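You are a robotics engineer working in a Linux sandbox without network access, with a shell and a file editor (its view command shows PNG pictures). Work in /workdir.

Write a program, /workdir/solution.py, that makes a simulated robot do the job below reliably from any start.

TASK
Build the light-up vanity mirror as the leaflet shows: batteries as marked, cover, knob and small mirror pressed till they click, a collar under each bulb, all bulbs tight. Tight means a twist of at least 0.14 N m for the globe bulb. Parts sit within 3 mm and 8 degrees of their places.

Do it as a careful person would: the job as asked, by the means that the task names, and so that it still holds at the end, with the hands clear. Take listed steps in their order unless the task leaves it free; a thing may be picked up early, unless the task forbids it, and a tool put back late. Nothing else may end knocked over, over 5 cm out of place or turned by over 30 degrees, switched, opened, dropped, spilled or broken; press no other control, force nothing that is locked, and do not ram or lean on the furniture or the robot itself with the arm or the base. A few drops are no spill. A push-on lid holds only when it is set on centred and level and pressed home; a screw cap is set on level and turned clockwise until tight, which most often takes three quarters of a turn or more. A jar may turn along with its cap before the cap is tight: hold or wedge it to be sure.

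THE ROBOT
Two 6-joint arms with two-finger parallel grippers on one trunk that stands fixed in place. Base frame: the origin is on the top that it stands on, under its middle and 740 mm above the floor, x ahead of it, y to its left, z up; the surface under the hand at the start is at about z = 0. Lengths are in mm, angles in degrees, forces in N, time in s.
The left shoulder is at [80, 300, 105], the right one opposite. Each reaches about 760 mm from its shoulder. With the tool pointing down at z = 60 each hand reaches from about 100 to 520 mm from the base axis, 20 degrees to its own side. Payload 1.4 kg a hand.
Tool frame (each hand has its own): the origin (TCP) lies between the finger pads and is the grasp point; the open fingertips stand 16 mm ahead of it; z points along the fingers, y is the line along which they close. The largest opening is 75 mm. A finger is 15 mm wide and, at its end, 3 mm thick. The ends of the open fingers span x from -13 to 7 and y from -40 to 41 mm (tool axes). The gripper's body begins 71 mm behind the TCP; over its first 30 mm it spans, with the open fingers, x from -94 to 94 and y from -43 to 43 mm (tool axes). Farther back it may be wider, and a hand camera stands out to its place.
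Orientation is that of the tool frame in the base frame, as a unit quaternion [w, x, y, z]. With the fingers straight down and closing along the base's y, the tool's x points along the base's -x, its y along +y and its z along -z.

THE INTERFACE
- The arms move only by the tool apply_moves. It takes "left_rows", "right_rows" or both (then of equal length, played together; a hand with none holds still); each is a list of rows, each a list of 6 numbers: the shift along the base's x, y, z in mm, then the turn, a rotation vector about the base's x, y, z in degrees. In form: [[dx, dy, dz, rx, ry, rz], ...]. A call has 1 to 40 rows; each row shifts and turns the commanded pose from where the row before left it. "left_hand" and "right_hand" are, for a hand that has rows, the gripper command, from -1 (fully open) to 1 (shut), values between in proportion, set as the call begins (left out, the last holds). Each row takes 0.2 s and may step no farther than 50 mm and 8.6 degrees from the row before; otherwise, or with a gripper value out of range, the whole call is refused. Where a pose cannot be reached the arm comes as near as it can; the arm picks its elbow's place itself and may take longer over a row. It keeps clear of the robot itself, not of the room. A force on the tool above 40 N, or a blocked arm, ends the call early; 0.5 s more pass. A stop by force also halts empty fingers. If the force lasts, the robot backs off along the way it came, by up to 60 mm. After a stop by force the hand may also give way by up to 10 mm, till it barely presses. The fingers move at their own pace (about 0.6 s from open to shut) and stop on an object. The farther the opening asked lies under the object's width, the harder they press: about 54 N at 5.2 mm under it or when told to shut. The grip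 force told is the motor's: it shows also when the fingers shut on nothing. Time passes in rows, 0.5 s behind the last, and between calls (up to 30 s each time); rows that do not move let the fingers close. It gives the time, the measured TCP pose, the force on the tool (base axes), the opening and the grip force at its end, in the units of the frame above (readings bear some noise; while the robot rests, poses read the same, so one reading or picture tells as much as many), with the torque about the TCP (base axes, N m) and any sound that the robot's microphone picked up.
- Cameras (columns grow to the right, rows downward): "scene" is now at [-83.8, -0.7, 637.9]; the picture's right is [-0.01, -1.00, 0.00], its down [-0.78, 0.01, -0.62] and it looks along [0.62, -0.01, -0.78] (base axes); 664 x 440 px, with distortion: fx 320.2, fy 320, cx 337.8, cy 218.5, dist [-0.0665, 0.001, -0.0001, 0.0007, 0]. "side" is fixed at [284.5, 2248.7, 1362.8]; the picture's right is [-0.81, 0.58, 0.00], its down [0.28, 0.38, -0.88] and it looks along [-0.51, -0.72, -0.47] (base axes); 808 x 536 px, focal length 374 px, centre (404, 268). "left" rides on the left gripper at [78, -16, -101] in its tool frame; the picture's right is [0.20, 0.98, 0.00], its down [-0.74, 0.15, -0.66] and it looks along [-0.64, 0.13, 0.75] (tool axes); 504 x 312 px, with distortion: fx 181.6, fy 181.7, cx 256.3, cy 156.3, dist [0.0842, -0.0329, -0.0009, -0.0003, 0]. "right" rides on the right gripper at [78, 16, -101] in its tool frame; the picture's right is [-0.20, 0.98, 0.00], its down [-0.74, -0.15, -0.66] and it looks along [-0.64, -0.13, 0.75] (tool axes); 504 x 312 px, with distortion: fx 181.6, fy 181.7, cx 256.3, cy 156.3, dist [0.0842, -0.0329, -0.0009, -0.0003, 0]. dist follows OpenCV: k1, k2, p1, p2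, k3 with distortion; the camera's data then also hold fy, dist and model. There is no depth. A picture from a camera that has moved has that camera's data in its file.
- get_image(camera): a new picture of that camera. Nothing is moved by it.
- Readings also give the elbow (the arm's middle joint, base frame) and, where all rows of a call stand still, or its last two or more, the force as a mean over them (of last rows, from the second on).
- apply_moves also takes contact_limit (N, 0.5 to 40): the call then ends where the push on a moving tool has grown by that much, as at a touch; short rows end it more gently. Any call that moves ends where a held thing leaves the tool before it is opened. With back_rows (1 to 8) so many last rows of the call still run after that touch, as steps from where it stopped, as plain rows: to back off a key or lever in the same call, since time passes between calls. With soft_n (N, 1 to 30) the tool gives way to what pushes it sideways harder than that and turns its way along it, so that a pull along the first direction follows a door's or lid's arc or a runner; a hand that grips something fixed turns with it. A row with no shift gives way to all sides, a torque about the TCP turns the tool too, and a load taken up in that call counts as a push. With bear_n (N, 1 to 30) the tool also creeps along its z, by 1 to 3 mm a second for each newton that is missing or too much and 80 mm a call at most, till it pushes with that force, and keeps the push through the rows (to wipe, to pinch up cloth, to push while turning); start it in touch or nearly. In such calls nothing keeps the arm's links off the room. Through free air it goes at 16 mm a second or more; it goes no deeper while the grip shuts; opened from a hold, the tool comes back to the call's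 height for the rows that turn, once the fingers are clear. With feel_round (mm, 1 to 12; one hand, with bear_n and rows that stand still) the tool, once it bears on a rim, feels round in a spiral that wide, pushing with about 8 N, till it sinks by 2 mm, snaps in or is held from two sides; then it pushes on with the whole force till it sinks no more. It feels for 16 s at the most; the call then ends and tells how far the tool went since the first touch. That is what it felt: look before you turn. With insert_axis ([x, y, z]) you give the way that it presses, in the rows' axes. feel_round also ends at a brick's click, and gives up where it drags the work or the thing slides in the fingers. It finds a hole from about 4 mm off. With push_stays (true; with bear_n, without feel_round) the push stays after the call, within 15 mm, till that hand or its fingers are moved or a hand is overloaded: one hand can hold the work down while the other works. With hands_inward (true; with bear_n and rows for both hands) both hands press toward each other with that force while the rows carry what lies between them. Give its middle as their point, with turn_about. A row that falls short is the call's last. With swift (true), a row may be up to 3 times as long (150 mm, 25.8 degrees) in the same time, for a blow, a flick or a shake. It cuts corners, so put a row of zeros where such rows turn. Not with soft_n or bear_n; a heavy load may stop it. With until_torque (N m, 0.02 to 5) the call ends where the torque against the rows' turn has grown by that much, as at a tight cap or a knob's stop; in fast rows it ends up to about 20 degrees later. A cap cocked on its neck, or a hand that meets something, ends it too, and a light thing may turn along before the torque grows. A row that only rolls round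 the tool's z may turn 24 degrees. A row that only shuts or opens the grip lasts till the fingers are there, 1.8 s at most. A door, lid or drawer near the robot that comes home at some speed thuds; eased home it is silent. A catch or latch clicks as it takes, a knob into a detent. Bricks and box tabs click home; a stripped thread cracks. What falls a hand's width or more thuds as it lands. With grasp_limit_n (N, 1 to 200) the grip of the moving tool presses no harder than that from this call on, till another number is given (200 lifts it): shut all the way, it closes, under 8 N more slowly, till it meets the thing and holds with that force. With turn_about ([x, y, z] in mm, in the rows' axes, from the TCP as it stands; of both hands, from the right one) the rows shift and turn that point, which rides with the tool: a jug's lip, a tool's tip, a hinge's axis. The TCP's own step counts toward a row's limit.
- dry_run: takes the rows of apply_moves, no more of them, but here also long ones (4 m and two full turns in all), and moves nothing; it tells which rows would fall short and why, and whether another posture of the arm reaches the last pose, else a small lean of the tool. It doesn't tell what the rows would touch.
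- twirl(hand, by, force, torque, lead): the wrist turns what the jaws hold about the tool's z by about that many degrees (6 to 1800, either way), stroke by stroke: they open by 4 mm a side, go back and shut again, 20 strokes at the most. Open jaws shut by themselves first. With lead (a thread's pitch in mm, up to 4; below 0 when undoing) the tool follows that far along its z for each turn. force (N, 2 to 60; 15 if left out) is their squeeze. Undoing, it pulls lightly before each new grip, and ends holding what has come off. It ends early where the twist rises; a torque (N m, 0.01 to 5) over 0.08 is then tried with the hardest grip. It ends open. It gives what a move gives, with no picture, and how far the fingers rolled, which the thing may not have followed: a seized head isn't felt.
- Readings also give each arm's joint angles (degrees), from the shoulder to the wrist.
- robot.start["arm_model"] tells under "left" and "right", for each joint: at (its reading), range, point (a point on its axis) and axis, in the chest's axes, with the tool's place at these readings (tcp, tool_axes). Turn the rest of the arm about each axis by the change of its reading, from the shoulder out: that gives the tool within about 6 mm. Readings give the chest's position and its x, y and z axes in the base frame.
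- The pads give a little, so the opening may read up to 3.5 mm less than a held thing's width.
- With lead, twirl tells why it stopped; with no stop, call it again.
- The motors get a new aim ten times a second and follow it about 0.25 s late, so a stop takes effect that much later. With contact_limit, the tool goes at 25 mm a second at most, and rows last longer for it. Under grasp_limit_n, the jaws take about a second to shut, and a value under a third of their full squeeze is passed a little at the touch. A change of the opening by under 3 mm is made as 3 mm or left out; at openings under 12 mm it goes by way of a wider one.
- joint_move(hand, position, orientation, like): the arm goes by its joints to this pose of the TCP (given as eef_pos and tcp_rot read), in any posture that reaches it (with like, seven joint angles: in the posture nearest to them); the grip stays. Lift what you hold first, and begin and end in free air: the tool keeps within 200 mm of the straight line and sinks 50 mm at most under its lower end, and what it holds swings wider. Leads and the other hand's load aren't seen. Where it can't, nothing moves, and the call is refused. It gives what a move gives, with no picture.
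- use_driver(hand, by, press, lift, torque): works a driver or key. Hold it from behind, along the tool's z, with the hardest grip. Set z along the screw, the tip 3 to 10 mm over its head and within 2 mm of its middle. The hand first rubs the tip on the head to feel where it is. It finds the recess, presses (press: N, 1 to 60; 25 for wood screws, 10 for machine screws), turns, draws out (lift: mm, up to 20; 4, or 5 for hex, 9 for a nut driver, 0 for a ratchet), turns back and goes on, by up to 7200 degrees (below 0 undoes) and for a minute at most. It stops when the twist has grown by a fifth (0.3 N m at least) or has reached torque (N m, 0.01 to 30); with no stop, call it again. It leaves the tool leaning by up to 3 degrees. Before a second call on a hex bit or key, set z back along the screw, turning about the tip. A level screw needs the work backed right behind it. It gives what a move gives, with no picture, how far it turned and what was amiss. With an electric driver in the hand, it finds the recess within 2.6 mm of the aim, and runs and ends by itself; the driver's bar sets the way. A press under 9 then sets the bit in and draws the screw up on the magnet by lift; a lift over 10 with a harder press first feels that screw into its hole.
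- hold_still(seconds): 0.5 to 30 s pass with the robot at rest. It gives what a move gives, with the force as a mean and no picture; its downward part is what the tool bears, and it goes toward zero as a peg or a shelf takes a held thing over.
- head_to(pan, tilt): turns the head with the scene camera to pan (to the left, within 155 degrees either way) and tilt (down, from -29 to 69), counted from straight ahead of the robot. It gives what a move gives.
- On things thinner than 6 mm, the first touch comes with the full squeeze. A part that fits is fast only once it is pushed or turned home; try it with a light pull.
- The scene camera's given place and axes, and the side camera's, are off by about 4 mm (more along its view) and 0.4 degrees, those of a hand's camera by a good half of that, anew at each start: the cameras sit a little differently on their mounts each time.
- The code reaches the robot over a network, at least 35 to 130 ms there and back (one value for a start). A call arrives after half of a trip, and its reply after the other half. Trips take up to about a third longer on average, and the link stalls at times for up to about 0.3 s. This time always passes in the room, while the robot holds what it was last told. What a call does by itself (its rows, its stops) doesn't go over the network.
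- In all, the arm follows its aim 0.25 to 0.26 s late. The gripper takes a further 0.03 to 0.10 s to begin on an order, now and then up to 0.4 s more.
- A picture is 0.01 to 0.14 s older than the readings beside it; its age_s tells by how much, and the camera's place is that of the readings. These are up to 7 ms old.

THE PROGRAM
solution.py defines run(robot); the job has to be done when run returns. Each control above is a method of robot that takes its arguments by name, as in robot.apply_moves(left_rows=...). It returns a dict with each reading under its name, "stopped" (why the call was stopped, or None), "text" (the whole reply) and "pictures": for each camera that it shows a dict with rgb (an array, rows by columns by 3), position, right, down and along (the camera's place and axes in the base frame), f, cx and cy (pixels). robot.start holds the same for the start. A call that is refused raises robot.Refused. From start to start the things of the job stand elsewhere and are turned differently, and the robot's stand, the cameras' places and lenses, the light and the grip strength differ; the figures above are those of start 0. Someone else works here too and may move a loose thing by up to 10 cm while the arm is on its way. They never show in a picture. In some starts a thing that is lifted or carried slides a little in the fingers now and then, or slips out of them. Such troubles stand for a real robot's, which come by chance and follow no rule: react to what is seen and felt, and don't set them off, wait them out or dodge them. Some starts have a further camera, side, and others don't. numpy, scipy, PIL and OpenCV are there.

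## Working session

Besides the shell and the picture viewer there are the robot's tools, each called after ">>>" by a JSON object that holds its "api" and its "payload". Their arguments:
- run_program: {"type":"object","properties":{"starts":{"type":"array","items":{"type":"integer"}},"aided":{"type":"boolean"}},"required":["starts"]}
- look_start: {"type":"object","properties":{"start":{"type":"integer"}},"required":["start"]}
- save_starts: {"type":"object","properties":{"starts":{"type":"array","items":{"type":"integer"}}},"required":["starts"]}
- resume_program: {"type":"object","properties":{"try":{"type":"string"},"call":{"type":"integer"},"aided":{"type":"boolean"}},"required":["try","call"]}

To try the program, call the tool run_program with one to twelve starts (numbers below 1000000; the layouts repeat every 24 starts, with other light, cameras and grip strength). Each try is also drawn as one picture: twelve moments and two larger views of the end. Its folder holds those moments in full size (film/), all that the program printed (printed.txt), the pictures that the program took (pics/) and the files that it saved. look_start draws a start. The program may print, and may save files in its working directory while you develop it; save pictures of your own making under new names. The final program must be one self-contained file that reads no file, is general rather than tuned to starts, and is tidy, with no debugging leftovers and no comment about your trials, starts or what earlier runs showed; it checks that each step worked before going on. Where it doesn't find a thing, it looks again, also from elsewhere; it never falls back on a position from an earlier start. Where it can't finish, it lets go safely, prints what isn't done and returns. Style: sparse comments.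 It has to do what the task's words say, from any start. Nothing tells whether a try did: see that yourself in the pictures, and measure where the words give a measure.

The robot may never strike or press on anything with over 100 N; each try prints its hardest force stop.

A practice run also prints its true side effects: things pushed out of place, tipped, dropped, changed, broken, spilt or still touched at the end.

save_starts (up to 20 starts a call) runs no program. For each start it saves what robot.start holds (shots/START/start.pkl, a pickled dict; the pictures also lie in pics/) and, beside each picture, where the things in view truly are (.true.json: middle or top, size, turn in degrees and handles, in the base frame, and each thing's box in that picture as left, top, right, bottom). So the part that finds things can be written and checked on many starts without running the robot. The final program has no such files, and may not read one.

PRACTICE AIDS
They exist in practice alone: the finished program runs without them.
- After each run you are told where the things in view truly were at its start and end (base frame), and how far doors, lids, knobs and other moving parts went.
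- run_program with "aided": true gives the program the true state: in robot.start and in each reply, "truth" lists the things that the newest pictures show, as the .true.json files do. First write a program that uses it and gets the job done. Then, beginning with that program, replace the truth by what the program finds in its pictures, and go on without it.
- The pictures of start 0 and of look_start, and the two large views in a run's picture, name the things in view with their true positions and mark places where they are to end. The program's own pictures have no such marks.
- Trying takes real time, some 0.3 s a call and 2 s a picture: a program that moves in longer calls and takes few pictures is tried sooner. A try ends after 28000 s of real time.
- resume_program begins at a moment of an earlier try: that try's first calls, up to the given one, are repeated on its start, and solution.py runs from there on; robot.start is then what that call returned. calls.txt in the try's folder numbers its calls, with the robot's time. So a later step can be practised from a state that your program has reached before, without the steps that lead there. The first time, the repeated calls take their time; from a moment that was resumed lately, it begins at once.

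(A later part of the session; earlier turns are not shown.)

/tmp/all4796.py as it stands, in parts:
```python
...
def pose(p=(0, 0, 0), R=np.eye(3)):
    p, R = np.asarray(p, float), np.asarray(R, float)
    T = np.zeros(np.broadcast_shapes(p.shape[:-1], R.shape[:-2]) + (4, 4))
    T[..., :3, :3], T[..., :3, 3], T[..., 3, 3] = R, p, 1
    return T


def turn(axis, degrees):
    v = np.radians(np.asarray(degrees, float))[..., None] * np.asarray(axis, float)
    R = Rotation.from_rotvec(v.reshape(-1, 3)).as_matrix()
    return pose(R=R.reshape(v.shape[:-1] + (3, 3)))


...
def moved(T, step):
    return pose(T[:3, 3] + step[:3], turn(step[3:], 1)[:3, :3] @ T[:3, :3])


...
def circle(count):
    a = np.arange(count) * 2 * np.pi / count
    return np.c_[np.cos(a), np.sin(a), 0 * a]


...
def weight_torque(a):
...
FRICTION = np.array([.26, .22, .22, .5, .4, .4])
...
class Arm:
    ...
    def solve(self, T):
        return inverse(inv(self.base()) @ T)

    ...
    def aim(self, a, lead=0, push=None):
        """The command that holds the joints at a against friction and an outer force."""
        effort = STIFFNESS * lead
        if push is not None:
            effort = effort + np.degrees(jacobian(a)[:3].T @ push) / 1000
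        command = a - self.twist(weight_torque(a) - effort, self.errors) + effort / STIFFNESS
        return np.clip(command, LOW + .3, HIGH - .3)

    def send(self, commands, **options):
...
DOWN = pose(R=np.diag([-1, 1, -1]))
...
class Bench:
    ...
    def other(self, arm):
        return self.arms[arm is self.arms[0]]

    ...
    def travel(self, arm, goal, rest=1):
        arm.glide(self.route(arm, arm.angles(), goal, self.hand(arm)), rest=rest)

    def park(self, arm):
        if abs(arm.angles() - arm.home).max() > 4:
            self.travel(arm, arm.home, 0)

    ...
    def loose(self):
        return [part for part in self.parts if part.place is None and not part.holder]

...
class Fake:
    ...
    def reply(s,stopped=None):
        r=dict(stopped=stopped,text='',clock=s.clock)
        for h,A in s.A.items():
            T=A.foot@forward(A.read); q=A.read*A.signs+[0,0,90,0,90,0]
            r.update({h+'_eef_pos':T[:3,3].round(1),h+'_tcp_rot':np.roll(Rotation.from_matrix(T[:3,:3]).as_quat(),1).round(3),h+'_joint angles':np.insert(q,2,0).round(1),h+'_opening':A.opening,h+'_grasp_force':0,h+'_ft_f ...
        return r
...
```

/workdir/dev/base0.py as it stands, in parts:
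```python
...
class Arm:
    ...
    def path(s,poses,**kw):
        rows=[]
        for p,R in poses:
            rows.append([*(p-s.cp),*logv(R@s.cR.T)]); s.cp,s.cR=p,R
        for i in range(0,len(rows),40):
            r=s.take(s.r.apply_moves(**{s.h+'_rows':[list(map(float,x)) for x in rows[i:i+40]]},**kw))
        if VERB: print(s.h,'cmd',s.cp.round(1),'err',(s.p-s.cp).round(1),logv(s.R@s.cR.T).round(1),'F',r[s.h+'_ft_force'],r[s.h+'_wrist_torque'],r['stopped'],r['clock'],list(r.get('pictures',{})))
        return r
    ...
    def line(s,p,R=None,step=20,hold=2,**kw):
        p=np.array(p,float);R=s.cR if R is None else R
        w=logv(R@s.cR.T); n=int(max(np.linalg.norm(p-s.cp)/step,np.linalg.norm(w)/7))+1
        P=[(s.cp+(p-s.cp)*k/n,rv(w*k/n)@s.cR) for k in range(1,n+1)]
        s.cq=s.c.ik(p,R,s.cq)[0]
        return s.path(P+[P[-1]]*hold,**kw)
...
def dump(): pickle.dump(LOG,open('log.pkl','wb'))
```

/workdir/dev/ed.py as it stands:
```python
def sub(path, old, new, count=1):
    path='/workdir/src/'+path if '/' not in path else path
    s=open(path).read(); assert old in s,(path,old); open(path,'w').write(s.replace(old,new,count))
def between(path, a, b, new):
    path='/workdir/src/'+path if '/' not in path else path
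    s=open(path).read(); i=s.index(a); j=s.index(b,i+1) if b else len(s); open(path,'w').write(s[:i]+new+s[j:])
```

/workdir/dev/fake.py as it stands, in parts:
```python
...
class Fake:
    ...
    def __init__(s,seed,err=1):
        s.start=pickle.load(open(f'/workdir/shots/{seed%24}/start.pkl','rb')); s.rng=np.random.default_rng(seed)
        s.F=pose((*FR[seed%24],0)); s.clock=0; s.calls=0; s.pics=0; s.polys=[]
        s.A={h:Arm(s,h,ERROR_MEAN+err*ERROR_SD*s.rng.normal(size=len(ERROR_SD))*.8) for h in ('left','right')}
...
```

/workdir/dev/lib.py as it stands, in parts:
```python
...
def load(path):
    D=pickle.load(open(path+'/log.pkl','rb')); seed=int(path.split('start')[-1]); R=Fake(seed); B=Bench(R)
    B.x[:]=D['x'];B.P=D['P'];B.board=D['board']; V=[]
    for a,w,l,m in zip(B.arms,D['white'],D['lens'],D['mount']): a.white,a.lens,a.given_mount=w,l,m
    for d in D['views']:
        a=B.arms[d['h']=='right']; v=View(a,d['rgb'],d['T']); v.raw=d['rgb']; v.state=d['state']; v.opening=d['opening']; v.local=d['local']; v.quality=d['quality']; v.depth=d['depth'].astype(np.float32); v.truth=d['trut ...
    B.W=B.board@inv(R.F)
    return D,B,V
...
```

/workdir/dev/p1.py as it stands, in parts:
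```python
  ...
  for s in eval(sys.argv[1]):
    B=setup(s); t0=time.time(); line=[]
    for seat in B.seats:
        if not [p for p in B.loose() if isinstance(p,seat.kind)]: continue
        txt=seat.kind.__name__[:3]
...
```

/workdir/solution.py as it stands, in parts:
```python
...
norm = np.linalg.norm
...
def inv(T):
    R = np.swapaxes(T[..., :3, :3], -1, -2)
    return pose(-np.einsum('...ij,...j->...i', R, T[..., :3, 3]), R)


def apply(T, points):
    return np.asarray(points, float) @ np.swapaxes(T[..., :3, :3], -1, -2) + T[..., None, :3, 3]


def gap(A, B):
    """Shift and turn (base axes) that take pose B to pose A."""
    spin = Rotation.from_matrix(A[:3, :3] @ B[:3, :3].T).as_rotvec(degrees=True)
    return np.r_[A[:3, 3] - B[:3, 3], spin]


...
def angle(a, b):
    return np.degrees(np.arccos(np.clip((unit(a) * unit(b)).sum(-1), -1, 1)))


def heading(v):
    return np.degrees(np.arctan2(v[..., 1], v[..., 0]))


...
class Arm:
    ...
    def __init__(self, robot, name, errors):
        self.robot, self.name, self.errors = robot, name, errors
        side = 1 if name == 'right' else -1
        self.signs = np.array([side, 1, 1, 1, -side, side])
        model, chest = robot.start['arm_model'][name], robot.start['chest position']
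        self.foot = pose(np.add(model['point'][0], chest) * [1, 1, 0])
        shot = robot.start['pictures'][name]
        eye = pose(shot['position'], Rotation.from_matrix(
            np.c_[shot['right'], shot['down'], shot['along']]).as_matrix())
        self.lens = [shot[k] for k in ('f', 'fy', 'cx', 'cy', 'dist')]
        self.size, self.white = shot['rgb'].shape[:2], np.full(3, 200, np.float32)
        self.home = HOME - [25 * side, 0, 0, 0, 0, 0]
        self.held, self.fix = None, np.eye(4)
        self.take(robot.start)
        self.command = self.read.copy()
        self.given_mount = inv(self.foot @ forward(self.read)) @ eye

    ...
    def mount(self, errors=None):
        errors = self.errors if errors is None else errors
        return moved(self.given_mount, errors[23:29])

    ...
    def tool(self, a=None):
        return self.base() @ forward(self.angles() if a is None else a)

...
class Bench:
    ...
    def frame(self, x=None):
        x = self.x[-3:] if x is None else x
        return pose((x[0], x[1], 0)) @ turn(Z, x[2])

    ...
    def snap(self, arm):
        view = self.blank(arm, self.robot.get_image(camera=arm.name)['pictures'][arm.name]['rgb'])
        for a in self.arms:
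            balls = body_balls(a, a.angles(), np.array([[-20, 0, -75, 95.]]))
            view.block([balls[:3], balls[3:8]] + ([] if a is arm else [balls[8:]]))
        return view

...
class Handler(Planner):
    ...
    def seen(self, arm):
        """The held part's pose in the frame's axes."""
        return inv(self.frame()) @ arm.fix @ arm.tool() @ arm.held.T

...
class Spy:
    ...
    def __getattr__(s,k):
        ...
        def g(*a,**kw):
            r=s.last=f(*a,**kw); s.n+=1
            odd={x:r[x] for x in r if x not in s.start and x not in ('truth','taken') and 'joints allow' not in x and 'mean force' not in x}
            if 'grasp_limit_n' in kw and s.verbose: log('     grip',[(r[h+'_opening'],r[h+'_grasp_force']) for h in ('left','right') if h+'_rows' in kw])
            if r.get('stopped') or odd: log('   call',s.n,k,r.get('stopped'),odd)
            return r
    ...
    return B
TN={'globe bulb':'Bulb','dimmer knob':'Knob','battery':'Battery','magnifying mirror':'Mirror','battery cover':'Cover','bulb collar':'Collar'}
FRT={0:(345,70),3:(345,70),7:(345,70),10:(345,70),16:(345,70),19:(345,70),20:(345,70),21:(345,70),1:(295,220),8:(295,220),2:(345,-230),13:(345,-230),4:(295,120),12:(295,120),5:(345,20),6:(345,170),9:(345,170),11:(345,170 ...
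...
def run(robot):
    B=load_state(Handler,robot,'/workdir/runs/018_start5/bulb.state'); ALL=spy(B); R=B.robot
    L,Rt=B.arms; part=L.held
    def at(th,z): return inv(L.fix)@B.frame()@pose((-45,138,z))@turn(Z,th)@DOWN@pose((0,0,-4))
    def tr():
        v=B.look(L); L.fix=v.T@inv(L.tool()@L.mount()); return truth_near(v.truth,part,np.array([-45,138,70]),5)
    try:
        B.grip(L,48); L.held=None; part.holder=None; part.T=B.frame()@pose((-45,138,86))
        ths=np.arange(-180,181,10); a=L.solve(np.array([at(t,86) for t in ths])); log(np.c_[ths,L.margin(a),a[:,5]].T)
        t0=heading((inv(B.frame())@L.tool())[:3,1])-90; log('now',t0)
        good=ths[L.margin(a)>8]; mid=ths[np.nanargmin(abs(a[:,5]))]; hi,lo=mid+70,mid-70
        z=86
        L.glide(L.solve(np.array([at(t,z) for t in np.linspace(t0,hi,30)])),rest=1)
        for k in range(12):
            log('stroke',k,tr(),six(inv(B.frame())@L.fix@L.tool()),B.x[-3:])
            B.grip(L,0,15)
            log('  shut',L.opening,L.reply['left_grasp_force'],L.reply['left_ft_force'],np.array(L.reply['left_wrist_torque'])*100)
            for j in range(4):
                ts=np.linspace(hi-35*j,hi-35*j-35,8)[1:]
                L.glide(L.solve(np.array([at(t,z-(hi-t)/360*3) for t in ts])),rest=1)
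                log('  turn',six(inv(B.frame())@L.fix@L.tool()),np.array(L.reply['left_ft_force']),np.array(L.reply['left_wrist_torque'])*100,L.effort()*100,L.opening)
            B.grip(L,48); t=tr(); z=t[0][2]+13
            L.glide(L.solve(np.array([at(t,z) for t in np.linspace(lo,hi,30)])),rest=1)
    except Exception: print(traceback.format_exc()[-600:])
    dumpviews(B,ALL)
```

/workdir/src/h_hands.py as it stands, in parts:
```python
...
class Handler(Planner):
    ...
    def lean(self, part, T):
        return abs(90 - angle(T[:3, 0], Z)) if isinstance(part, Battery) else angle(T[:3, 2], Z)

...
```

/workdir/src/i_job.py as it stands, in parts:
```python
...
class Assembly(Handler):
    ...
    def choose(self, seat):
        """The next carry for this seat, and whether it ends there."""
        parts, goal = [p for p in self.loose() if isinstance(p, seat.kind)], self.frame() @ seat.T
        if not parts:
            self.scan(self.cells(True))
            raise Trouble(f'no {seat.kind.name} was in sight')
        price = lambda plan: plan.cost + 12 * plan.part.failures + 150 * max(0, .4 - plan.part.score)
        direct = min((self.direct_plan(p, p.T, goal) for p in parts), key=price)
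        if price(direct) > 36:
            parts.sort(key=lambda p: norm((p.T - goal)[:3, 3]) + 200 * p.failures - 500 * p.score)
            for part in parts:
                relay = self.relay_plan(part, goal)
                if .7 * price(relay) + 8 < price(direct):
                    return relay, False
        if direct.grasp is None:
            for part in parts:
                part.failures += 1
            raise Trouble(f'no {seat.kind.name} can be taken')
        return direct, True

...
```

```bash
cd /workdir; ls runs/018_start5/pics | head -4; grep -n "get_image" runs/018_start5/calls.txt | sed -n '1,2p;$p'; ls runs/018_start5/pics | tail -2; df -h . | tail -1; du -sh runs
python - <<'EOF'
exec(open('/workdir/dev/ed.py').read())
sub('i_job.py',"if .7 * price(relay) + 8 < price(direct):","if price(relay) + 4 < price(direct):")
EOF
cat > dev/harness.py <<'EOF'


# ======== development harness
import pickle, traceback, time, os
LOG=open('log.txt','w')
def log(*a):
    with np.printoptions(precision=1,suppress=True,linewidth=200): print(*a,file=LOG,flush=True)
TN={'globe bulb':'Bulb','dimmer knob':'Knob','battery':'Battery','magnifying mirror':'Mirror','battery cover':'Cover','bulb collar':'Collar'}
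FRT=np.array([(345,70),(295,220),(345,-230),(295,120),(345,20),(345,170),(345,120),(295,320),(295,520)])
def six(T): return np.r_[T[:3,3],heading(T[:3,0]),angle(T[:3,2],Z)]
def centre(p,T): return apply(T,[(0,0,-13 if isinstance(p,Bulb) else 0)])[0]
class Spy:
    def __init__(s,robot): s.r=robot; s.n=0; s.last=None; s.start=robot.start; s.Refused=robot.Refused; s.clock=0; s.truth=None
    def __getattr__(s,k):
        f=getattr(s.r,k)
        def g(*a,**kw):
            try: r=s.last=f(*a,**kw)
            except s.Refused as e: log('   REFUSED',k,str(e)[:200]); raise
            s.n+=1; s.clock=r.get('clock',s.clock)
            if k=='get_image': s.truth=r.get('truth')
            odd={x:r[x] for x in r if x not in s.start and x not in ('truth','taken') and 'joints allow' not in x and 'mean force' not in x}
            if r.get('stopped') or odd: log('   call',s.n,k,r.get('stopped'),odd)
            return r
        return g
VIEWS=[]; _fit=fit_part; _print=print
def fit_part(part,T,views,*a):
    r=_fit(part,T,views,*a)
    if views and hasattr(views[-1],'fits') and len(views[-1].fits)<6: views[-1].fits.append((type(part).__name__,inv(views[-1].T)@r[0],r[1]))
    return r
def print(*a,**k):
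    if 'file' not in k: log('PRINT',*a)
    _print(*a,**k)
_Assembly=Assembly
class Assembly(_Assembly):
    def origin(s): return np.r_[FRT[norm(FRT-s.board[:2,3],axis=1).argmin()],0]
    def true(s,part,local):
        c=[(np.array(t['centre'])-s.origin(),t) for t in s.robot.truth or [] if TN.get(t['name'])==type(part).__name__]
        if not c: return ''
        c,t=min(c,key=lambda c:norm(c[0]-centre(part,local))); return 'true %s y%.0f t%.0f'%(c.astype(int).tolist(),t['yaw'],t['tilt'])
    def snap(s,arm):
        v=super().snap(arm); v.n=s.robot.n; v.truth=s.robot.truth; v.held=arm.held and arm.held.name; v.mount=arm.mount(); v.fits=[]
        VIEWS.append(v)
        for old in VIEWS[-60:-59]: old.maps={}
        return v
    def scan(s,cells,views=()):
        super().scan(cells,views); F=inv(s.frame())
        log('SCAN',len(cells),'call',s.robot.n,' | '.join('%s %.2f %s'%(p.name,p.score,(F@p.T)[:3,3].round().astype(int).tolist()) for p in s.loose()))
    def choose(s,seat):
        t=time.process_time(); plan,final=super().choose(seat); p=plan.part
        log('PLAN' if final else 'RELAY',p.name,plan.arm.name,'cost %.0f spread %.0f tilts %.0f %.0f'%(plan.cost,plan.grasp.spread,angle((p.T@plan.grasp.T)[:3,2],-Z),angle((plan.goal@plan.grasp.T)[:3,2],-Z)),six(inv(s.frame())@p.T),'->',(inv(s.frame())@plan.goal)[:3,3],'%.0fs'%(time.process_time()-t),'call',s.robot.n)
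        return plan,final
    def spot(s,part,view):
        try: super().spot(part,view)
        finally: L=inv(s.frame())@part.T; log('  spot',view.n,'%.2f'%part.score,centre(part,L),s.true(part,L))
    def grip(s,arm,opening,force=200):
        super().grip(arm,opening,force)
        if force==8: log('  shut',arm.opening,'z %.1f'%arm.tool()[2,3])
    def weigh(s,arm,view):
        super().weigh(arm,view); p=arm.held; view.note='share %.2f'%p.share
        if view.n!=getattr(s,'sighting',None): log('  weigh',view.n,gap(p.T,inv(p.grasp.T)),'%.2f'%view.fits[0][2],len(view.fits),arm.opening)
    def sight(s,arm):
        s.sighting=s.robot.n+1; v=super().sight(arm); p=arm.held
        if p: L=s.seen(arm); log('  sight',v.n,centre(p,L),'lean %.1f'%s.lean(p,L),s.true(p,L),'| %d/%d %.2f %d'%(*v.quality[:2],v.fits[0][2],len(v.fits)))
        return v
    def go(s,arm,T,step=14,**k):
        super().go(arm,T,step,**k)
        if arm.held and step<4: log('    go',six(s.seen(arm)),arm.reply[arm.name+'_ft_force'])
    def circle_round(s,arm,T,radius,force):
        super().circle_round(arm,T,radius,force); log('    CIRCLE',radius,six(s.seen(arm)) if arm.held else gap(arm.tool(),T)[:3],arm.reply[arm.name+'_ft_force'])
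    def press(s,arm):
        n=s.robot.n; super().press(arm); log('  press','clicked' if arm.clicked else 'NO CLICK',s.robot.n-n-1,six(s.seen(arm)) if arm.held else 'tips')
    def stroke(s,arm,T):
        t=super().stroke(arm,T); s.tw=getattr(s,'tw',[])+[t]; return t
    def screw(s,part):
        s.tw=[]; r=super().screw(part); log('  screw',r[0].name,r[1],'idle %.2f'%s.tw[0],' '.join('%.2f'%(t-s.tw[0]) for t in s.tw[2::2])); return r
    def confirm(s,arm,part):
        r=super().confirm(arm,part); v=VIEWS[-1]; L=inv(s.frame())@v.T@v.fits[-1][1]; log('  confirm',v.n,r,'%.2f'%v.fits[-1][2],gap(L,part.place)[:3],'%.1f'%s.lean(part,L),s.true(part,part.place)); return r
    def prepare(s):
        if not RESUME: return super().prepare()
        st=pickle.load(open(RESUME,'rb')); now=s.robot.r.start; s.__dict__.update(st)
        for a in s.arms: a.robot=s.robot; a.errors=s.x[s.slots[a.name][0]:s.slots[a.name][-1]+1]
        s.robot.n=int(RESUME.split('/')[-1].split('.')[0])
    def fill(s,seat):
        if seat.part or (ONLY and not ONLY(s.seats.index(seat))): return
        for a in s.arms: a.robot=None; a.reply={k:v for k,v in a.reply.items() if k!='pictures'}
        pickle.dump({k:v for k,v in s.__dict__.items() if k!='robot'},open('%d.state'%s.robot.n,'wb'))
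        for a in s.arms: a.robot=s.robot
        log('== seat',s.seats.index(seat),seat.kind.name,'call',s.robot.n,'clock',s.robot.clock,'frame',s.x[-3:])
        super().fill(seat)
    def __init__(s,robot):
        global JOB; JOB=s
        if RESUME: robot.start=pickle.load(open(os.path.dirname(RESUME)+'/start.pkl','rb'))
        pickle.dump(robot.start,open('start.pkl','wb')); super().__init__(robot)
for _c in (Battery,Cover,Knob,Mirror,Collar,Bulb,Arm,Seat,Grasp): _c.__module__='kit'
import types, sys
sys.modules['kit']=_m=types.ModuleType('kit'); _m.__dict__.update({c.__name__:c for c in (Battery,Cover,Knob,Mirror,Collar,Bulb,Arm,Seat,Grasp)})
RESUME=None; ONLY=None; _run=run
def run(robot):
    t=time.time()
    try: _run(Spy(robot))
    except Exception: log(traceback.format_exc()); _print(traceback.format_exc()[-400:])
    B=JOB; log('END call',B.robot.n,'clock',B.robot.clock,'real %.0f'%(time.time()-t),'pics',len(VIEWS))
    out=[dict(n=v.n,h=v.arm.name,state=v.state,opening=v.opening,T=v.T,local=v.local,quality=v.quality,depth=cv2.imencode('.png',v.depth.astype(np.uint16))[1],truth=v.truth,held=v.held,mount=v.mount,fits=v.fits) for v in VIEWS]
    pickle.dump(dict(views=out,x=B.x,P=B.P,board=B.board,white=[a.white for a in B.arms],lens=[a.lens for a in B.arms],mount=[a.given_mount for a in B.arms]),open('log.pkl','wb'))
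EOF
cat > dev/mk.sh <<'EOF'
#!/bin/bash
# mk.sh [extra python line]
cd /workdir; cat src/[a-z]_*.py dev/harness.py > solution.py; [ -n "$1" ] && echo "$1" >> solution.py; python -c "import ast;ast.parse(open('solution.py').read())"
EOF
chmod +x dev/mk.sh; dev/mk.sh
```

```text
191_right.json
191_right.png
195_left.json
195_left.png
6:6 13.8 s get_image
8:8 16.3 s get_image
343:343 527.1 s get_image
387_left.json
387_left.png
/dev/vda        252G  2.0G   80G   3% /
521M	runs
```

>>> {"api": "run_program", "payload": {"starts": [5], "aided": true}}

```text
start 5: the program ran to its end; ended at 844 s after 393 calls; force stops 0; side effects: vm cell0 is still touched; picture: runs/021_start5/film.png
truly, at the start (base frame, mm): bulb collar middle [335.0, 338.0, 17.0], turned -90.0 degrees; bulb collar middle [420.0, 338.0, 17.0], turned -90.0 degrees; bulb collar middle [230.0, -264.0, 17.0], turned 2.0 degrees; bulb collar middle [315.0, -282.0, 17.0], turned -108.0 degrees; bulb collar middle [420.0, -298.0, 17.0], turned -90.0 degrees; globe bulb middle [250.0, 260.0, 44.0], turned -90.0 degrees; globe bulb middle [508.0, 319.0, 25.0], turned 57.0 degrees; globe bulb middle [417.0, 216.0, 32.0], turned -150.0 degrees; globe bulb middle [342.0, -175.0, 25.0], turned 177.0 degrees; globe bulb middle [488.0, -252.0, 25.0], turned 149.0 degrees; globe bulb middle [546.0, -388.0, 25.0], turned -91.0 degrees; battery middle [385.0, -471.0, 7.0], turned -174.0 degrees; battery middle [281.0, -373.0, 15.0], turned -90.0 degrees; battery middle [327.0, -373.0, 15.0], turned -90.0 degrees; battery cover middle [368.0, 436.0, 18.0], turned -154.0 degrees; magnifying mirror middle [403.0, -393.0, 15.0], turned 10.0 degrees
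truly, at the end (base frame, mm): bulb collar middle [181.0, 406.0, 13.0], turned -92.0 degrees; bulb collar middle [335.0, 338.0, 17.0], turned -90.0 degrees; bulb collar middle [420.0, 338.0, 17.0], turned -90.0 degrees; bulb collar middle [230.0, -264.0, 17.0], turned 2.0 degrees; bulb collar middle [315.0, -282.0, 17.0], turned -108.0 degrees; bulb collar middle [420.0, -298.0, 17.0], turned -90.0 degrees; globe bulb middle [250.0, 260.0, 44.0], turned -90.0 degrees; globe bulb middle [420.0, 216.0, 33.0], turned -146.0 degrees; globe bulb middle [342.0, -175.0, 25.0], turned 177.0 degrees; globe bulb middle [488.0, -252.0, 25.0], turned 149.0 degrees; globe bulb middle [546.0, -388.0, 25.0], turned -90.0 degrees; battery middle [254.0, -4.0, 139.0], turned -90.0 degrees; battery middle [281.0, -373.0, 15.0], turned -90.0 degrees; battery middle [327.0, -373.0, 15.0], turned -90.0 degrees; dimmer knob middle [248.0, -456.0, 8.0], turned 105.0 degrees; magnifying mirror middle [403.0, -393.0, 15.0], turned 10.0 degrees
trying again: the battery does not go in
trying again: no hold on the battery
trying again: no hold on the battery
trying again: the battery lies otherwise
trying again: the frame is not where it was
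trying again: no hold on the battery
trying again: no hold on the battery
trying again: no hold on the battery
trying again: the battery is not home
trying again: out of reach
trying again: out of reach
trying again: out of reach
trying again: out of reach
the battery could not be fitted; not fitted: battery, battery, battery, cover, knob, small mirror, collar, collar, collar, collar, collar, collar, bulb, bulb, bulb, bulb, bulb, bulb
```

```bash
cd /workdir; cut -c1-230 runs/021_start5/log.txt | head -120; tail -3 runs/021_start5/log.txt
```

```text
SCAN 831 call 61 knob 0.91 [-96, -478, 8] | collar 0.83 [-10, 318, 17] | bulb 0.82 [-95, 240, 57] | collar 0.79 [75, 318, 18] | bulb 0.66 [72, 187, 42] | battery 0.66 [-17, -395, 15] | collar 0.63 [-30, -302, 16] | collar 0.63 [76
== seat 0 battery call 61 clock 156.8 frame [331.1  17.3  -0.6]
PLAN battery right cost 20 spread 34 tilts 9 14 [  41.5 -492.1    5.5 -176.3    1.3] -> [-100.  -28.   37.] 0s call 61
  spot 65 0.71 [  40.8 -492.     6.3] true [40, -491, 7] y-174 t0
  shut 13.6 z 19.0
  weigh 72 [-0.4 -0.6  0.4 -0.   1.2  1.7] 0.71 1 12.8
  sight 74 [-100.8  -28.9   68.9] lean 0.9 true [-101, -28, 69] y-89 t11 | 52/112 0.59 1
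  sight 76 [-101.3  -28.3   58.9] lean 0.2 true [-102, -27, 58] y-89 t11 | 51/102 0.62 1
    go [-101.4  -27.7   55.4  -90.1   10.2] [-0.6, 0.9, 1.0]
    go [-100.3  -28.    51.6  -89.7    9.9] [-0.4, 0.7, 0.5]
    go [-100.5  -27.7   50.4  -90.1   10. ] [0.7, 1.4, 7.3]
    CIRCLE 1.5 [-100.8  -27.7   49.9  -89.9   10. ] [-2.3, -2.0, 3.4]
    CIRCLE 2.5 [-100.7  -27.9   49.8  -89.8    9.9] [-2.7, -3.3, 3.2]
    CIRCLE 3.5 [-101.5  -27.1   49.5  -89.6    9.7] [-1.3, -3.2, 3.9]
    CIRCLE 4.5 [-100.7  -27.4   49.3  -90.2    9.7] [-1.6, -3.4, 3.1]
    CIRCLE 5.5 [-100.5  -27.3   49.3  -89.8    9.5] [-3.4, -2.9, 4.5]
  sight 86 [-101.3  -27.8   57.4] lean 0.5 true [-102, -26, 56] y-90 t11 | 49/100 0.57 1
    go [-100.8  -28.6   53.2  -90.    10.3] [-1.0, -1.9, -2.1]
    go [-99.1 -26.6  51.2 -89.9   9.8] [0.9, 2.1, 0.6]
    go [-99.5 -26.5  50.6 -89.8   9.6] [1.1, 2.7, 7.3]
    CIRCLE 1.5 [-99.4 -26.7  50.3 -89.9   9.5] [0.4, 1.6, 4.8]
    CIRCLE 2.5 [-99.6 -26.5  50.1 -89.8   9.6] [0.4, 1.2, 4.8]
    CIRCLE 3.5 [-99.3 -26.7  50.2 -89.8   9.7] [-1.2, -0.2, 4.8]
    CIRCLE 4.5 [-99.8 -26.5  50.2 -90.3   9.6] [1.1, 2.2, 5.3]
    CIRCLE 5.5 [-99.5 -27.   50.  -89.8   9.4] [-0.4, -1.1, 4.2]
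  sight 96 [-101.3  -29.7   55.5] lean 1.1 true [-102, -28, 53] y-90 t11 | 44/93 0.54 1
    go [-100.   -28.6   52.8  -90.     9.6] [-1.4, -3.3, -0.7]
    go [-100.6  -28.7   50.9  -90.    10.1] [-2.0, -1.1, 0.3]
    go [-100.   -29.9   45.3  -90.1   10.1] [1.3, 0.1, 5.5]
    CIRCLE 1.5 [-99.7 -29.5  44.3 -89.9   9.9] [2.3, 1.1, 6.1]
    go [-100.   -29.6   43.9  -89.9    9.9] [1.8, -0.4, 9.1]
  sight 102 [-100.5  -21.5   37.2] lean 19.4 true [-100, -28, 42] y-90 t10 | 38/87 0.37 6
PRINT trying again: the battery does not go in
  weigh 105 [-11.9  -1.6  11.1  -0.2   3.2   0.7] 0.28 6 12.8
PLAN battery right cost 22 spread 34 tilts 1 0 [ -16.6 -394.7   15.2  -89.7    0.8] -> [-100.  -28.   37.] 0s call 111
  spot 115 0.62 [ -15.8 -394.3   14.6] true [-18, -393, 15] y-90 t0
  shut 20.9 z 24.9
  shut 20.6 z 25.8
  shut 20.6 z 25.4
  shut 20.9 z 25.9
  shut 20.9 z 26.0
  shut 20.6 z 26.4
PRINT trying again: no hold on the battery
SCAN 113 call 147 collar 0.83 [-10, 318, 17] | bulb 0.82 [-95, 240, 57] | collar 0.79 [75, 319, 18] | bulb 0.66 [72, 187, 42] | bulb 0.61 [156, 290, 28] | bulb 0.57 [9, -195, 29] | bulb 0.53 [202, -394, 27] | bulb 0.52 [154, -277,
PLAN battery right cost 22 spread 34 tilts 0 0 [ -63.2 -394.8   15.7  -90.5    0.2] -> [-100.  -28.   37.] 0s call 147
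  spot 150 0.62 [ -61.9 -394.    15. ] true [-64, -393, 15] y-90 t0
  shut 20.6 z 24.7
  shut 20.6 z 24.8
  shut 20.6 z 24.7
  shut 20.9 z 24.8
  shut 20.9 z 25.1
  shut 20.9 z 25.7
PRINT trying again: no hold on the battery
SCAN 115 call 182 collar 0.83 [-10, 318, 17] | bulb 0.82 [-95, 240, 57] | collar 0.79 [75, 319, 18] | bulb 0.66 [72, 187, 42] | bulb 0.61 [156, 290, 28] | bulb 0.57 [9, -195, 29] | bulb 0.53 [202, -394, 27] | bulb 0.52 [154, -277,
PLAN battery right cost 23 spread 34 tilts 1 0 [ -18.9 -394.8   14.4 -101.6    0.6] -> [-100.  -28.   37.] 0s call 182
  spot 185 0.64 [ -15.8 -393.6   14.3] true [-18, -393, 15] y-90 t0
PRINT trying again: the battery lies otherwise
PLAN battery right cost 23 spread 34 tilts 8 14 [  28.5 -487.7    6.3 -179.4    1.8] -> [-100.  -28.   37.] 0s call 190
  spot 194 0.77 [  25.6 -489.3    6.8] true [26, -487, 7] y-175 t20
  shut 13.6 z 20.1
  weigh 201 [ 0.3 -0.3 -0.4 -0.5  2.4  1.9] 0.72 1 12.8
  sight 203 [-101.2  -31.2   65.2] lean 0.5 true [-102, -29, 64] y-89 t3 | 53/111 0.66 1
  sight 205 [-99.4 -26.1  58.1] lean 1.0 true [-100, -24, 56] y-89 t4 | 53/107 0.54 1
    go [-102.6  -30.7   51.   -89.7   10.4] [-0.7, -1.8, 0.2]
    go [-100.7  -30.4   48.6  -90.2   10.3] [-1.0, -1.3, -1.4]
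    go [-100.2  -29.8   44.1  -89.7    9.8] [1.7, 1.4, 5.9]
    go [-99.2 -30.   42.9 -90.    9.8] [2.1, 1.9, 9.7]
  sight 210 [-100.6  -23.    38. ] lean 18.8 true [-100, -28, 41] y-89 t3 | 42/91 0.28 6
PRINT trying again: the frame is not where it was
  weigh 215 [-2.2 -1.   3.2 -0.6  3.1  1.3] 0.35 6 12.8
PLAN battery right cost 24 spread 34 tilts 0 0 [ -64.  -394.7   14.5  -91.     0.2] -> [-100.  -28.   37.] 0s call 221
  spot 225 0.73 [ -62.9 -394.4   14.6] true [-64, -393, 15] y-90 t0
  shut 20.9 z 24.8
  shut 20.9 z 25.1
  shut 20.9 z 25.2
  shut 20.9 z 25.1
  shut 20.9 z 25.2
  shut 20.9 z 25.3
PRINT trying again: no hold on the battery
SCAN 113 call 257 collar 0.83 [-10, 318, 17] | bulb 0.82 [-96, 240, 57] | collar 0.79 [74, 319, 18] | bulb 0.66 [71, 187, 42] | bulb 0.61 [156, 290, 28] | bulb 0.57 [9, -195, 29] | bulb 0.53 [202, -394, 27] | bulb 0.52 [153, -277,
PLAN battery right cost 25 spread 34 tilts 11 14 [ -17.1 -395.3   15.1  -90.7    0.7] -> [-100.  -28.   37.] 13s call 257
  spot 261 0.58 [ -17.4 -393.8   14.5] true [-18, -393, 15] y-90 t0
  shut 20.9 z 25.1
  shut 20.9 z 25.5
  shut 20.9 z 25.7
  shut 20.9 z 25.6
  shut 20.9 z 25.7
  shut 20.9 z 26.0
PRINT trying again: no hold on the battery
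SCAN 114 call 293 collar 0.83 [-10, 318, 17] | bulb 0.82 [-96, 240, 57] | collar 0.79 [74, 319, 18] | bulb 0.66 [71, 187, 42] | bulb 0.61 [156, 290, 28] | bulb 0.57 [9, -195, 29] | bulb 0.53 [202, -394, 27] | bulb 0.52 [153, -277,
PLAN battery right cost 25 spread 34 tilts 1 0 [ -63.4 -395.    15.2  -90.3    0.6] -> [-100.  -28.   37.] 18s call 293
  spot 296 0.70 [ -62.3 -394.    14.6] true [-64, -393, 15] y-90 t0
  shut 20.9 z 25.0
  shut 20.9 z 25.4
  shut 20.9 z 25.2
  shut 20.6 z 25.3
  shut 20.9 z 25.2
  shut 20.9 z 24.6
PRINT trying again: no hold on the battery
SCAN 115 call 328 collar 0.83 [-10, 318, 17] | bulb 0.82 [-96, 240, 57] | collar 0.79 [74, 319, 18] | bulb 0.66 [71, 187, 42] | bulb 0.61 [156, 290, 28] | bulb 0.57 [9, -195, 29] | bulb 0.53 [202, -394, 27] | bulb 0.52 [153, -277,
RELAY battery right cost 20 spread 34 tilts 1 0 [  22.6 -487.7    5.9 -167.1    0.5] -> [-200.4  -40.2    7. ] 18s call 328
  spot 331 0.44 [  21.3 -487.7    6. ] true [21, -485, 7] y-174 t37
  shut 13.6 z 19.7
  weigh 338 [-1.8 -0.5  0.2 -0.8  1.8  1.6] 0.80 1 12.8
  weigh 340 [-2.2  0.1  0.5 -0.8  1.2  0.1] 0.75 1 12.8
PLAN battery left cost 26 spread 34 tilts 20 20 [-200.2  -40.2    7.   -89.3    0. ] -> [-100.  -28.   37.] 17s call 343
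  spot 347 0.83 [-201.7  -39.     7.9] true [-202, -39, 7] y-89 t23
  shut 13.3 z 20.4
  weigh 354 [-1.6  0.1  0.2 -0.2  0.3 -0.3] 0.79 1 12.8
  sight 356 [-100.7  -24.6   68.3] lean 0.1 true [-100, -25, 68] y-90 t23 | 61/123 0.73 1
  sight 358 [-100.3  -26.3   57.4] lean 0.8 true [-101, -26, 57] y-90 t22 | 57/117 0.80 1
    go [-100.9  -25.    51.1  -89.8    0.8] [0.7, -2.4, 1.3]
    go [-97.  -26.5  51.7 -89.9   0.2] [0.0, -1.1, -0.2]
    go [-100.5  -28.3   43.8  -89.9    0.3] [1.0, -1.3, 2.9]
    go [-100.4  -28.3   42.7  -89.9    0.3] [0.6, -0.1, 7.3]
  sight 363 [-99.8 -28.6  42.2] lean 2.0 true [-100, -28, 42] y-90 t22 | 57/110 0.56 6
   call 365 apply_moves None {'heard': 'snap'}
  press clicked 2 [-99.3 -28.5  37.3 -89.5   2.1]
  confirm 369 False 0.65 [-0.1  2.4  3. ] 0.4 true [-100, -28, 38] y-90 t22
PRINT trying again: the battery is not home
PRINT trying again: out of reach
PRINT the battery could not be fitted; not fitted: battery, battery, battery, cover, knob, small mirror, collar, collar, collar, collar, collar, collar, bulb, bulb, bulb, bulb, bulb, bulb
END call 393 clock 843.8 real 1501 pics 96
```

```bash
cd /workdir; cut -c1-200 runs/021_start5/log.txt | sed -n '121,140p'; ls -la --time-style=full-iso runs/021_start5/pics | awk '{print $7,$9}' | grep png | sed -n '1p;2p;3p;10p;20p;30p;$p'; ls -la --time-style=full-iso runs/021_start5/*.state | awk '{print $7,$9}'; nproc
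```

```text
SCAN 113 call 380 collar 0.83 [-10, 318, 17] | bulb 0.82 [-95, 239, 57] | collar 0.79 [75, 318, 18] | bulb 0.66 [72, 186, 42] | bulb 0.61 [156, 289, 28] | bulb 0.57 [9, -196, 29] | bulb 0.53 [202, -39
PLAN battery left cost 20 spread 34 tilts 12 10 [-100.   -28.3   36.9  -89.9    1.7] -> [-100.  -28.   37.] 0s call 380
  spot 384 0.69 [-99.7 -29.4  36.5] true [-100, -28, 38] y-90 t22
  shut 13.6 z 47.5
  weigh 391 [ -0.8   1.7  -2.3   0.1 -35.   -2.4] 0.34 6 12.8
PRINT trying again: out of reach
   call 392 apply_moves None {'heard': 'pop'}
PRINT trying again: out of reach
PRINT trying again: out of reach
PRINT trying again: out of reach
PRINT the battery could not be fitted; not fitted: battery, battery, battery, cover, knob, small mirror, collar, collar, collar, collar, collar, collar, bulb, bulb, bulb, bulb, bulb, bulb
END call 393 clock 843.8 real 1501 pics 96
00:00:00.000000000 000_left.png
00:00:00.000000000 000_right.png
00:00:00.000000000 000_scene.png
00:00:00.000000000 025_right.png
00:00:00.000000000 052_right.png
00:00:00.000000000 078_left.png
00:00:00.000000000 436_left.png
12:23:50.031564385 runs/021_start5/61.state
2
```

```bash
cd /workdir; python - <<'EOF'
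exec(open('/workdir/dev/ed.py').read())
sub('/workdir/dev/harness.py',"            try: r=s.last=f(*a,**kw)\n","            t0=time.time()\n            try: r=s.last=f(*a,**kw)\n")
sub('/workdir/dev/harness.py',"            s.n+=1; s.clock","            SPENT[k]=SPENT.get(k,0)+np.array([1,time.time()-t0]); s.n+=1; s.clock")
sub('/workdir/dev/harness.py',"VIEWS=[];","SPENT={}; VIEWS=[];")
sub('/workdir/dev/harness.py',"'pics',len(VIEWS))","'cpu %.0f'%time.process_time(),SPENT)")
EOF
cat > dev/y1.py <<'EOF'
RESUME='/workdir/runs/021_start5/61.state'
def _run(R):
    B=Assembly(R); B.prepare(); out=[]
    for arm in B.arms[::-1]:
        B.park(B.other(arm))
        T=B.frame()@pose((-100,-28,90))@turn(Z,-40 if arm.name=='left' else 40)@turn(Y,-10)@DOWN
        B.travel(arm,arm.solve(T)); c0=arm.command.copy(); rec=[]
        for k in list(range(0,9))+list(range(9,-10,-1))+list(range(-9,5)):
            arm.send([c0+k*np.array([.1,.1,.1,.2,.2,.2])]); rec.append((arm.command.copy(),arm.read.copy()))
        a0=arm.solve(T); rec2=[]
        for k in range(12):
            S=moved(T,np.r_[B.random.normal(0,1.5,3),0,0,0]); B.go(arm,S,3); rec2.append((arm.command.copy(),arm.read.copy(),gap(arm.tool(),S)))
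        rec3=[]
        for k in range(12):
            S=moved(T,np.r_[B.random.normal(0,1.5,3),0,0,0]); a=arm.solve(S); c=arm.aim(a); f=FRICTION+.05*abs(weight_torque(a))
            arm.send([c+f*m for m in np.repeat([1.5,-1.3,1.15,-1,.85,-.7,.5],2)]+[c]); rec3.append((arm.command.copy(),arm.read.copy(),gap(arm.tool(),S)))
        out.append((rec,rec2,rec3,weight_torque(a0)))
    pickle.dump(out,open('fric.pkl','wb'))
EOF
dev/mk.sh "$(cat dev/y1.py)"
```

```text
(no output)
```

>>> {"api": "resume_program", "payload": {"try": "021_start5", "call": 61}}

```text
start 5: the program ran to its end; ended at 353 s after 136 calls; force stops 0; side effects: none; picture: runs/022_start5/film.png
truly, at the start (base frame, mm): bulb collar middle [335.0, 338.0, 17.0], turned -90.0 degrees; bulb collar middle [420.0, 338.0, 17.0], turned -90.0 degrees; bulb collar middle [230.0, -264.0, 17.0], turned 2.0 degrees; bulb collar middle [315.0, -282.0, 17.0], turned -108.0 degrees; bulb collar middle [420.0, -298.0, 17.0], turned -90.0 degrees; globe bulb middle [250.0, 260.0, 44.0], turned -90.0 degrees; globe bulb middle [508.0, 319.0, 25.0], turned 57.0 degrees; globe bulb middle [417.0, 216.0, 32.0], turned -150.0 degrees; globe bulb middle [342.0, -175.0, 25.0], turned 177.0 degrees; globe bulb middle [488.0, -252.0, 25.0], turned 149.0 degrees; globe bulb middle [546.0, -388.0, 25.0], turned -91.0 degrees; battery middle [385.0, -471.0, 7.0], turned -174.0 degrees; battery middle [281.0, -373.0, 15.0], turned -90.0 degrees; battery middle [327.0, -373.0, 15.0], turned -90.0 degrees; battery cover middle [368.0, 436.0, 18.0], turned -154.0 degrees; magnifying mirror middle [403.0, -393.0, 15.0], turned 10.0 degrees
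truly, at the end (base frame, mm): bulb collar middle [181.0, 406.0, 13.0], turned -92.0 degrees; bulb collar middle [335.0, 338.0, 17.0], turned -90.0 degrees; bulb collar middle [230.0, -264.0, 17.0], turned 2.0 degrees; bulb collar middle [315.0, -282.0, 17.0], turned -108.0 degrees; bulb collar middle [420.0, -298.0, 17.0], turned -90.0 degrees; globe bulb middle [250.0, 260.0, 44.0], turned -90.0 degrees; globe bulb middle [417.0, 216.0, 32.0], turned -150.0 degrees; globe bulb middle [342.0, -175.0, 25.0], turned 177.0 degrees; globe bulb middle [488.0, -252.0, 25.0], turned 149.0 degrees; globe bulb middle [546.0, -388.0, 25.0], turned -91.0 degrees; battery middle [385.0, -471.0, 7.0], turned -174.0 degrees; battery middle [281.0, -373.0, 15.0], turned -90.0 degrees; battery middle [327.0, -373.0, 15.0], turned -90.0 degrees; dimmer knob middle [248.0, -456.0, 8.0], turned 105.0 degrees; magnifying mirror middle [403.0, -393.0, 15.0], turned 10.0 degrees; mirror frame middle [345.0, 20.0, 29.0], turned -90.0 degrees
```

```bash
cd /workdir; cat runs/022_start5/log.txt; python -c "import matplotlib" ; cat > dev/y2.py <<'EOF'
import pickle,numpy as np,cv2
np.set_printoptions(precision=2,suppress=True,linewidth=200)
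D=pickle.load(open('runs/022_start5/fric.pkl','rb')); im=np.full((520,1560,3),255,np.uint8)
for i,(rec,r2,r3,w) in enumerate(D):
    c,r=np.array(rec).transpose(1,0,2); print('w',w)
    for j in range(6):
        k=110/(1 if j<3 else 2); P=np.c_[130+260*j+k*(c[:,j]-c[0,j]),130+260*i-k*(r[:,j]-c[0,j])].astype(np.int32)
        cv2.polylines(im,[P],False,(200,0,0)); [cv2.circle(im,tuple(p),2,(0,0,255)) for p in P]; cv2.line(im,(20+260*j,240+260*i),(240+260*j,20+260*i),(0,160,0))
    for rr in (r2,r3): e=np.array([x[2] for x in rr]); print('mean',e.mean(0),'sd',e.std(0))
cv2.imwrite('v/a.png',im)
EOF
python dev/y2.py
```

```text
END call 197 clock 353.0 real 152 cpu 1 {'apply_moves': array([136. , 151.6])}
w [ 0.    7.7   5.42  0.24  0.02 -0.  ]
mean [ 0.22  0.44 -0.6  -0.25  0.05  0.01] sd [0.53 0.85 0.93 0.15 0.14 0.12]
mean [-0.24  0.06 -1.08 -0.28  0.16 -0.02] sd [0.64 0.65 0.8  0.16 0.08 0.19]
w [ 0.    8.22  5.42  0.23 -0.02  0.  ]
mean [-0.3   1.13 -1.81  0.3  -0.08  0.09] sd [0.7  0.85 1.09 0.18 0.15 0.16]
mean [-0.4   1.47 -2.46  0.4   0.12  0.  ] sd [0.67 0.38 0.75 0.15 0.05 0.1 ]Traceback (most recent call last):
  File "<string>", line 1, in <module>
    import matplotlib
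ModuleNotFoundError: No module named 'matplotlib'
```

View /workdir/v/a.png

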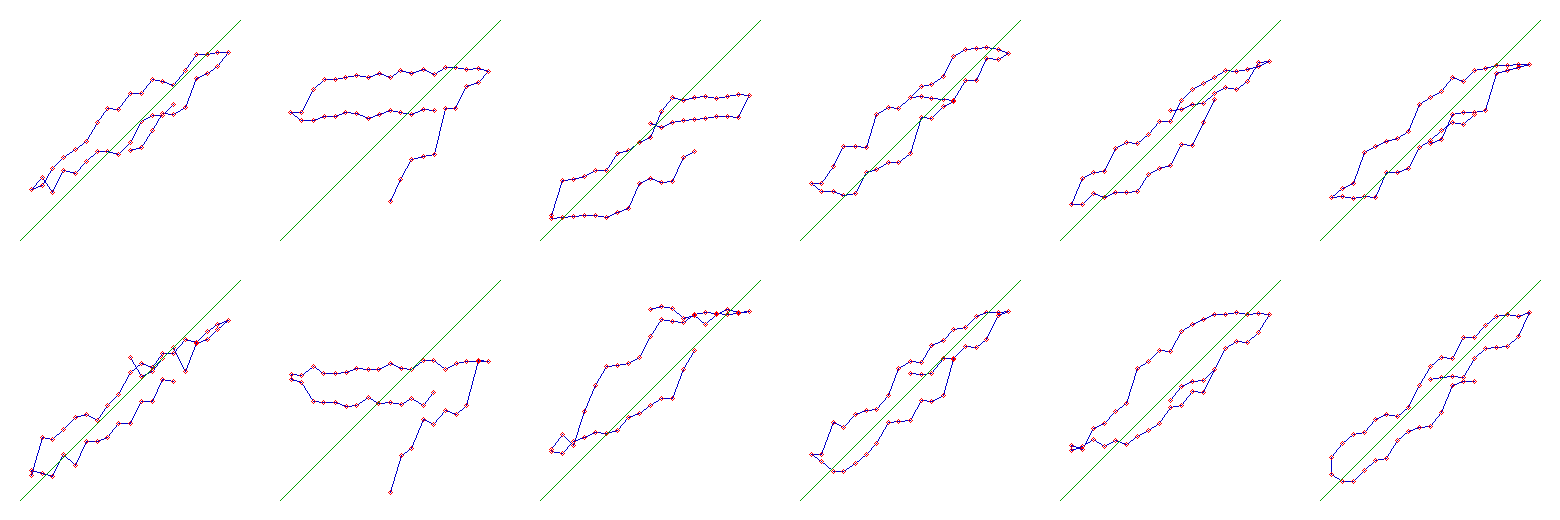

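```bash
cd /workdir; for d in runs/011_* runs/009_* runs/006_*; do echo $d $(stat -c '%w | %y' $d/log.pkl $d/solution.py 2>/dev/null | cut -c12-19,50-58 | tr '\n' ' ') $(tail -1 $d/calls.txt); done; cat > dev/y2.py <<'EOF'
import pickle,numpy as np
np.set_printoptions(precision=2,suppress=True,linewidth=200)
D=pickle.load(open('runs/022_start5/fric.pkl','rb'))
for rec,r2,r3,w in D:
    print('glide: read-cmd, error'); 
    for c,r,e in r2[:7]: print(r-c,e[:3])
    print('dither'); 
    e=np.array([r-c for c,r,e in r3]); print(e.mean(0),e.std(0))
EOF
python dev/y2.py
```

```text
runs/011_start18 08:44:4608:44:46. 08:43:5008:43:50. 30 81.4 s get_image
runs/011_start2 08:45:4208:45:42. 08:43:5008:43:50. 59 159.8 s apply_moves
runs/011_start5 08:45:4308:45:43. 08:43:5008:43:50. 64 157.3 s apply_moves
runs/009_start0 08:30:5408:30:54. 4 10.6 s apply_moves
runs/009_start21 08:30:5408:30:54. 4 10.7 s apply_moves
runs/009_start5 08:30:5308:30:53. 4 10.5 s apply_moves
runs/006_start0 08:12:4908:12:49. 08:11:4908:11:49. 60 73.9 s apply_moves
runs/006_start21 08:12:4808:12:48. 08:11:4908:11:49. 61 73.9 s apply_moves
runs/006_start4 08:12:5508:12:55. 08:11:4808:11:48. 60 78.4 s apply_moves
runs/006_start5 08:12:5208:12:52. 08:11:4708:11:47. 60 79.8 s apply_moves
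glide: read-cmd, error
[ 0.33  1.   -0.64  0.47  0.22  0.53] [ 0.51  0.66 -1.61]
[ 0.27  0.78  0.46 -0.24 -0.33  0.23] [-0.79 -0.93 -0.82]
[ 0.31  0.95 -0.77  0.82 -0.01  0.45] [-0.51  0.19 -0.68]
[-0.24  0.97  0.09 -0.01  0.26 -0.37] [ 0.35 -0.12 -1.48]
[ 0.24  1.12 -1.01  0.58 -0.34  0.52] [ 1.03  1.94 -0.55]
[-0.18  0.91  0.32 -0.28  0.16  0.35] [ 0.03 -0.44 -0.99]
[ 0.34  0.72 -0.78  0.95 -0.61 -0.13] [-0.16 -0.54  0.7 ]
dither
[ 0.03  0.3  -0.14  0.15 -0.02  0.05] [0.08 0.11 0.15 0.11 0.06 0.11]
glide: read-cmd, error
[-0.24  0.63 -0.04 -0.16  0.71 -0.25] [ 0.23  2.39 -2.01]
[-0.26  0.87  0.6  -0.27  0.77 -0.41] [ 0.3   2.08 -1.97]
[-0.25 -0.85  0.89  0.13  0.79 -0.44] [ 0.96  1.22 -0.52]
[ 0.26  0.9  -0.2   0.24  0.64  0.16] [ 0.56  0.53 -2.98]
[-0.24 -0.33  0.84 -0.59  0.59 -0.65] [-0.23  1.3  -0.88]
[-0.42 -0.36  0.75 -0.59  0.69 -0.67] [-0.76  0.52 -1.09]
[-0.31 -0.96  1.   -0.43  0.67 -0.56] [-0.73  2.05 -0.26]
dither
[ 0.    0.1   0.42 -0.13  0.07  0.02] [0.08 0.13 0.11 0.1  0.08 0.11]
```

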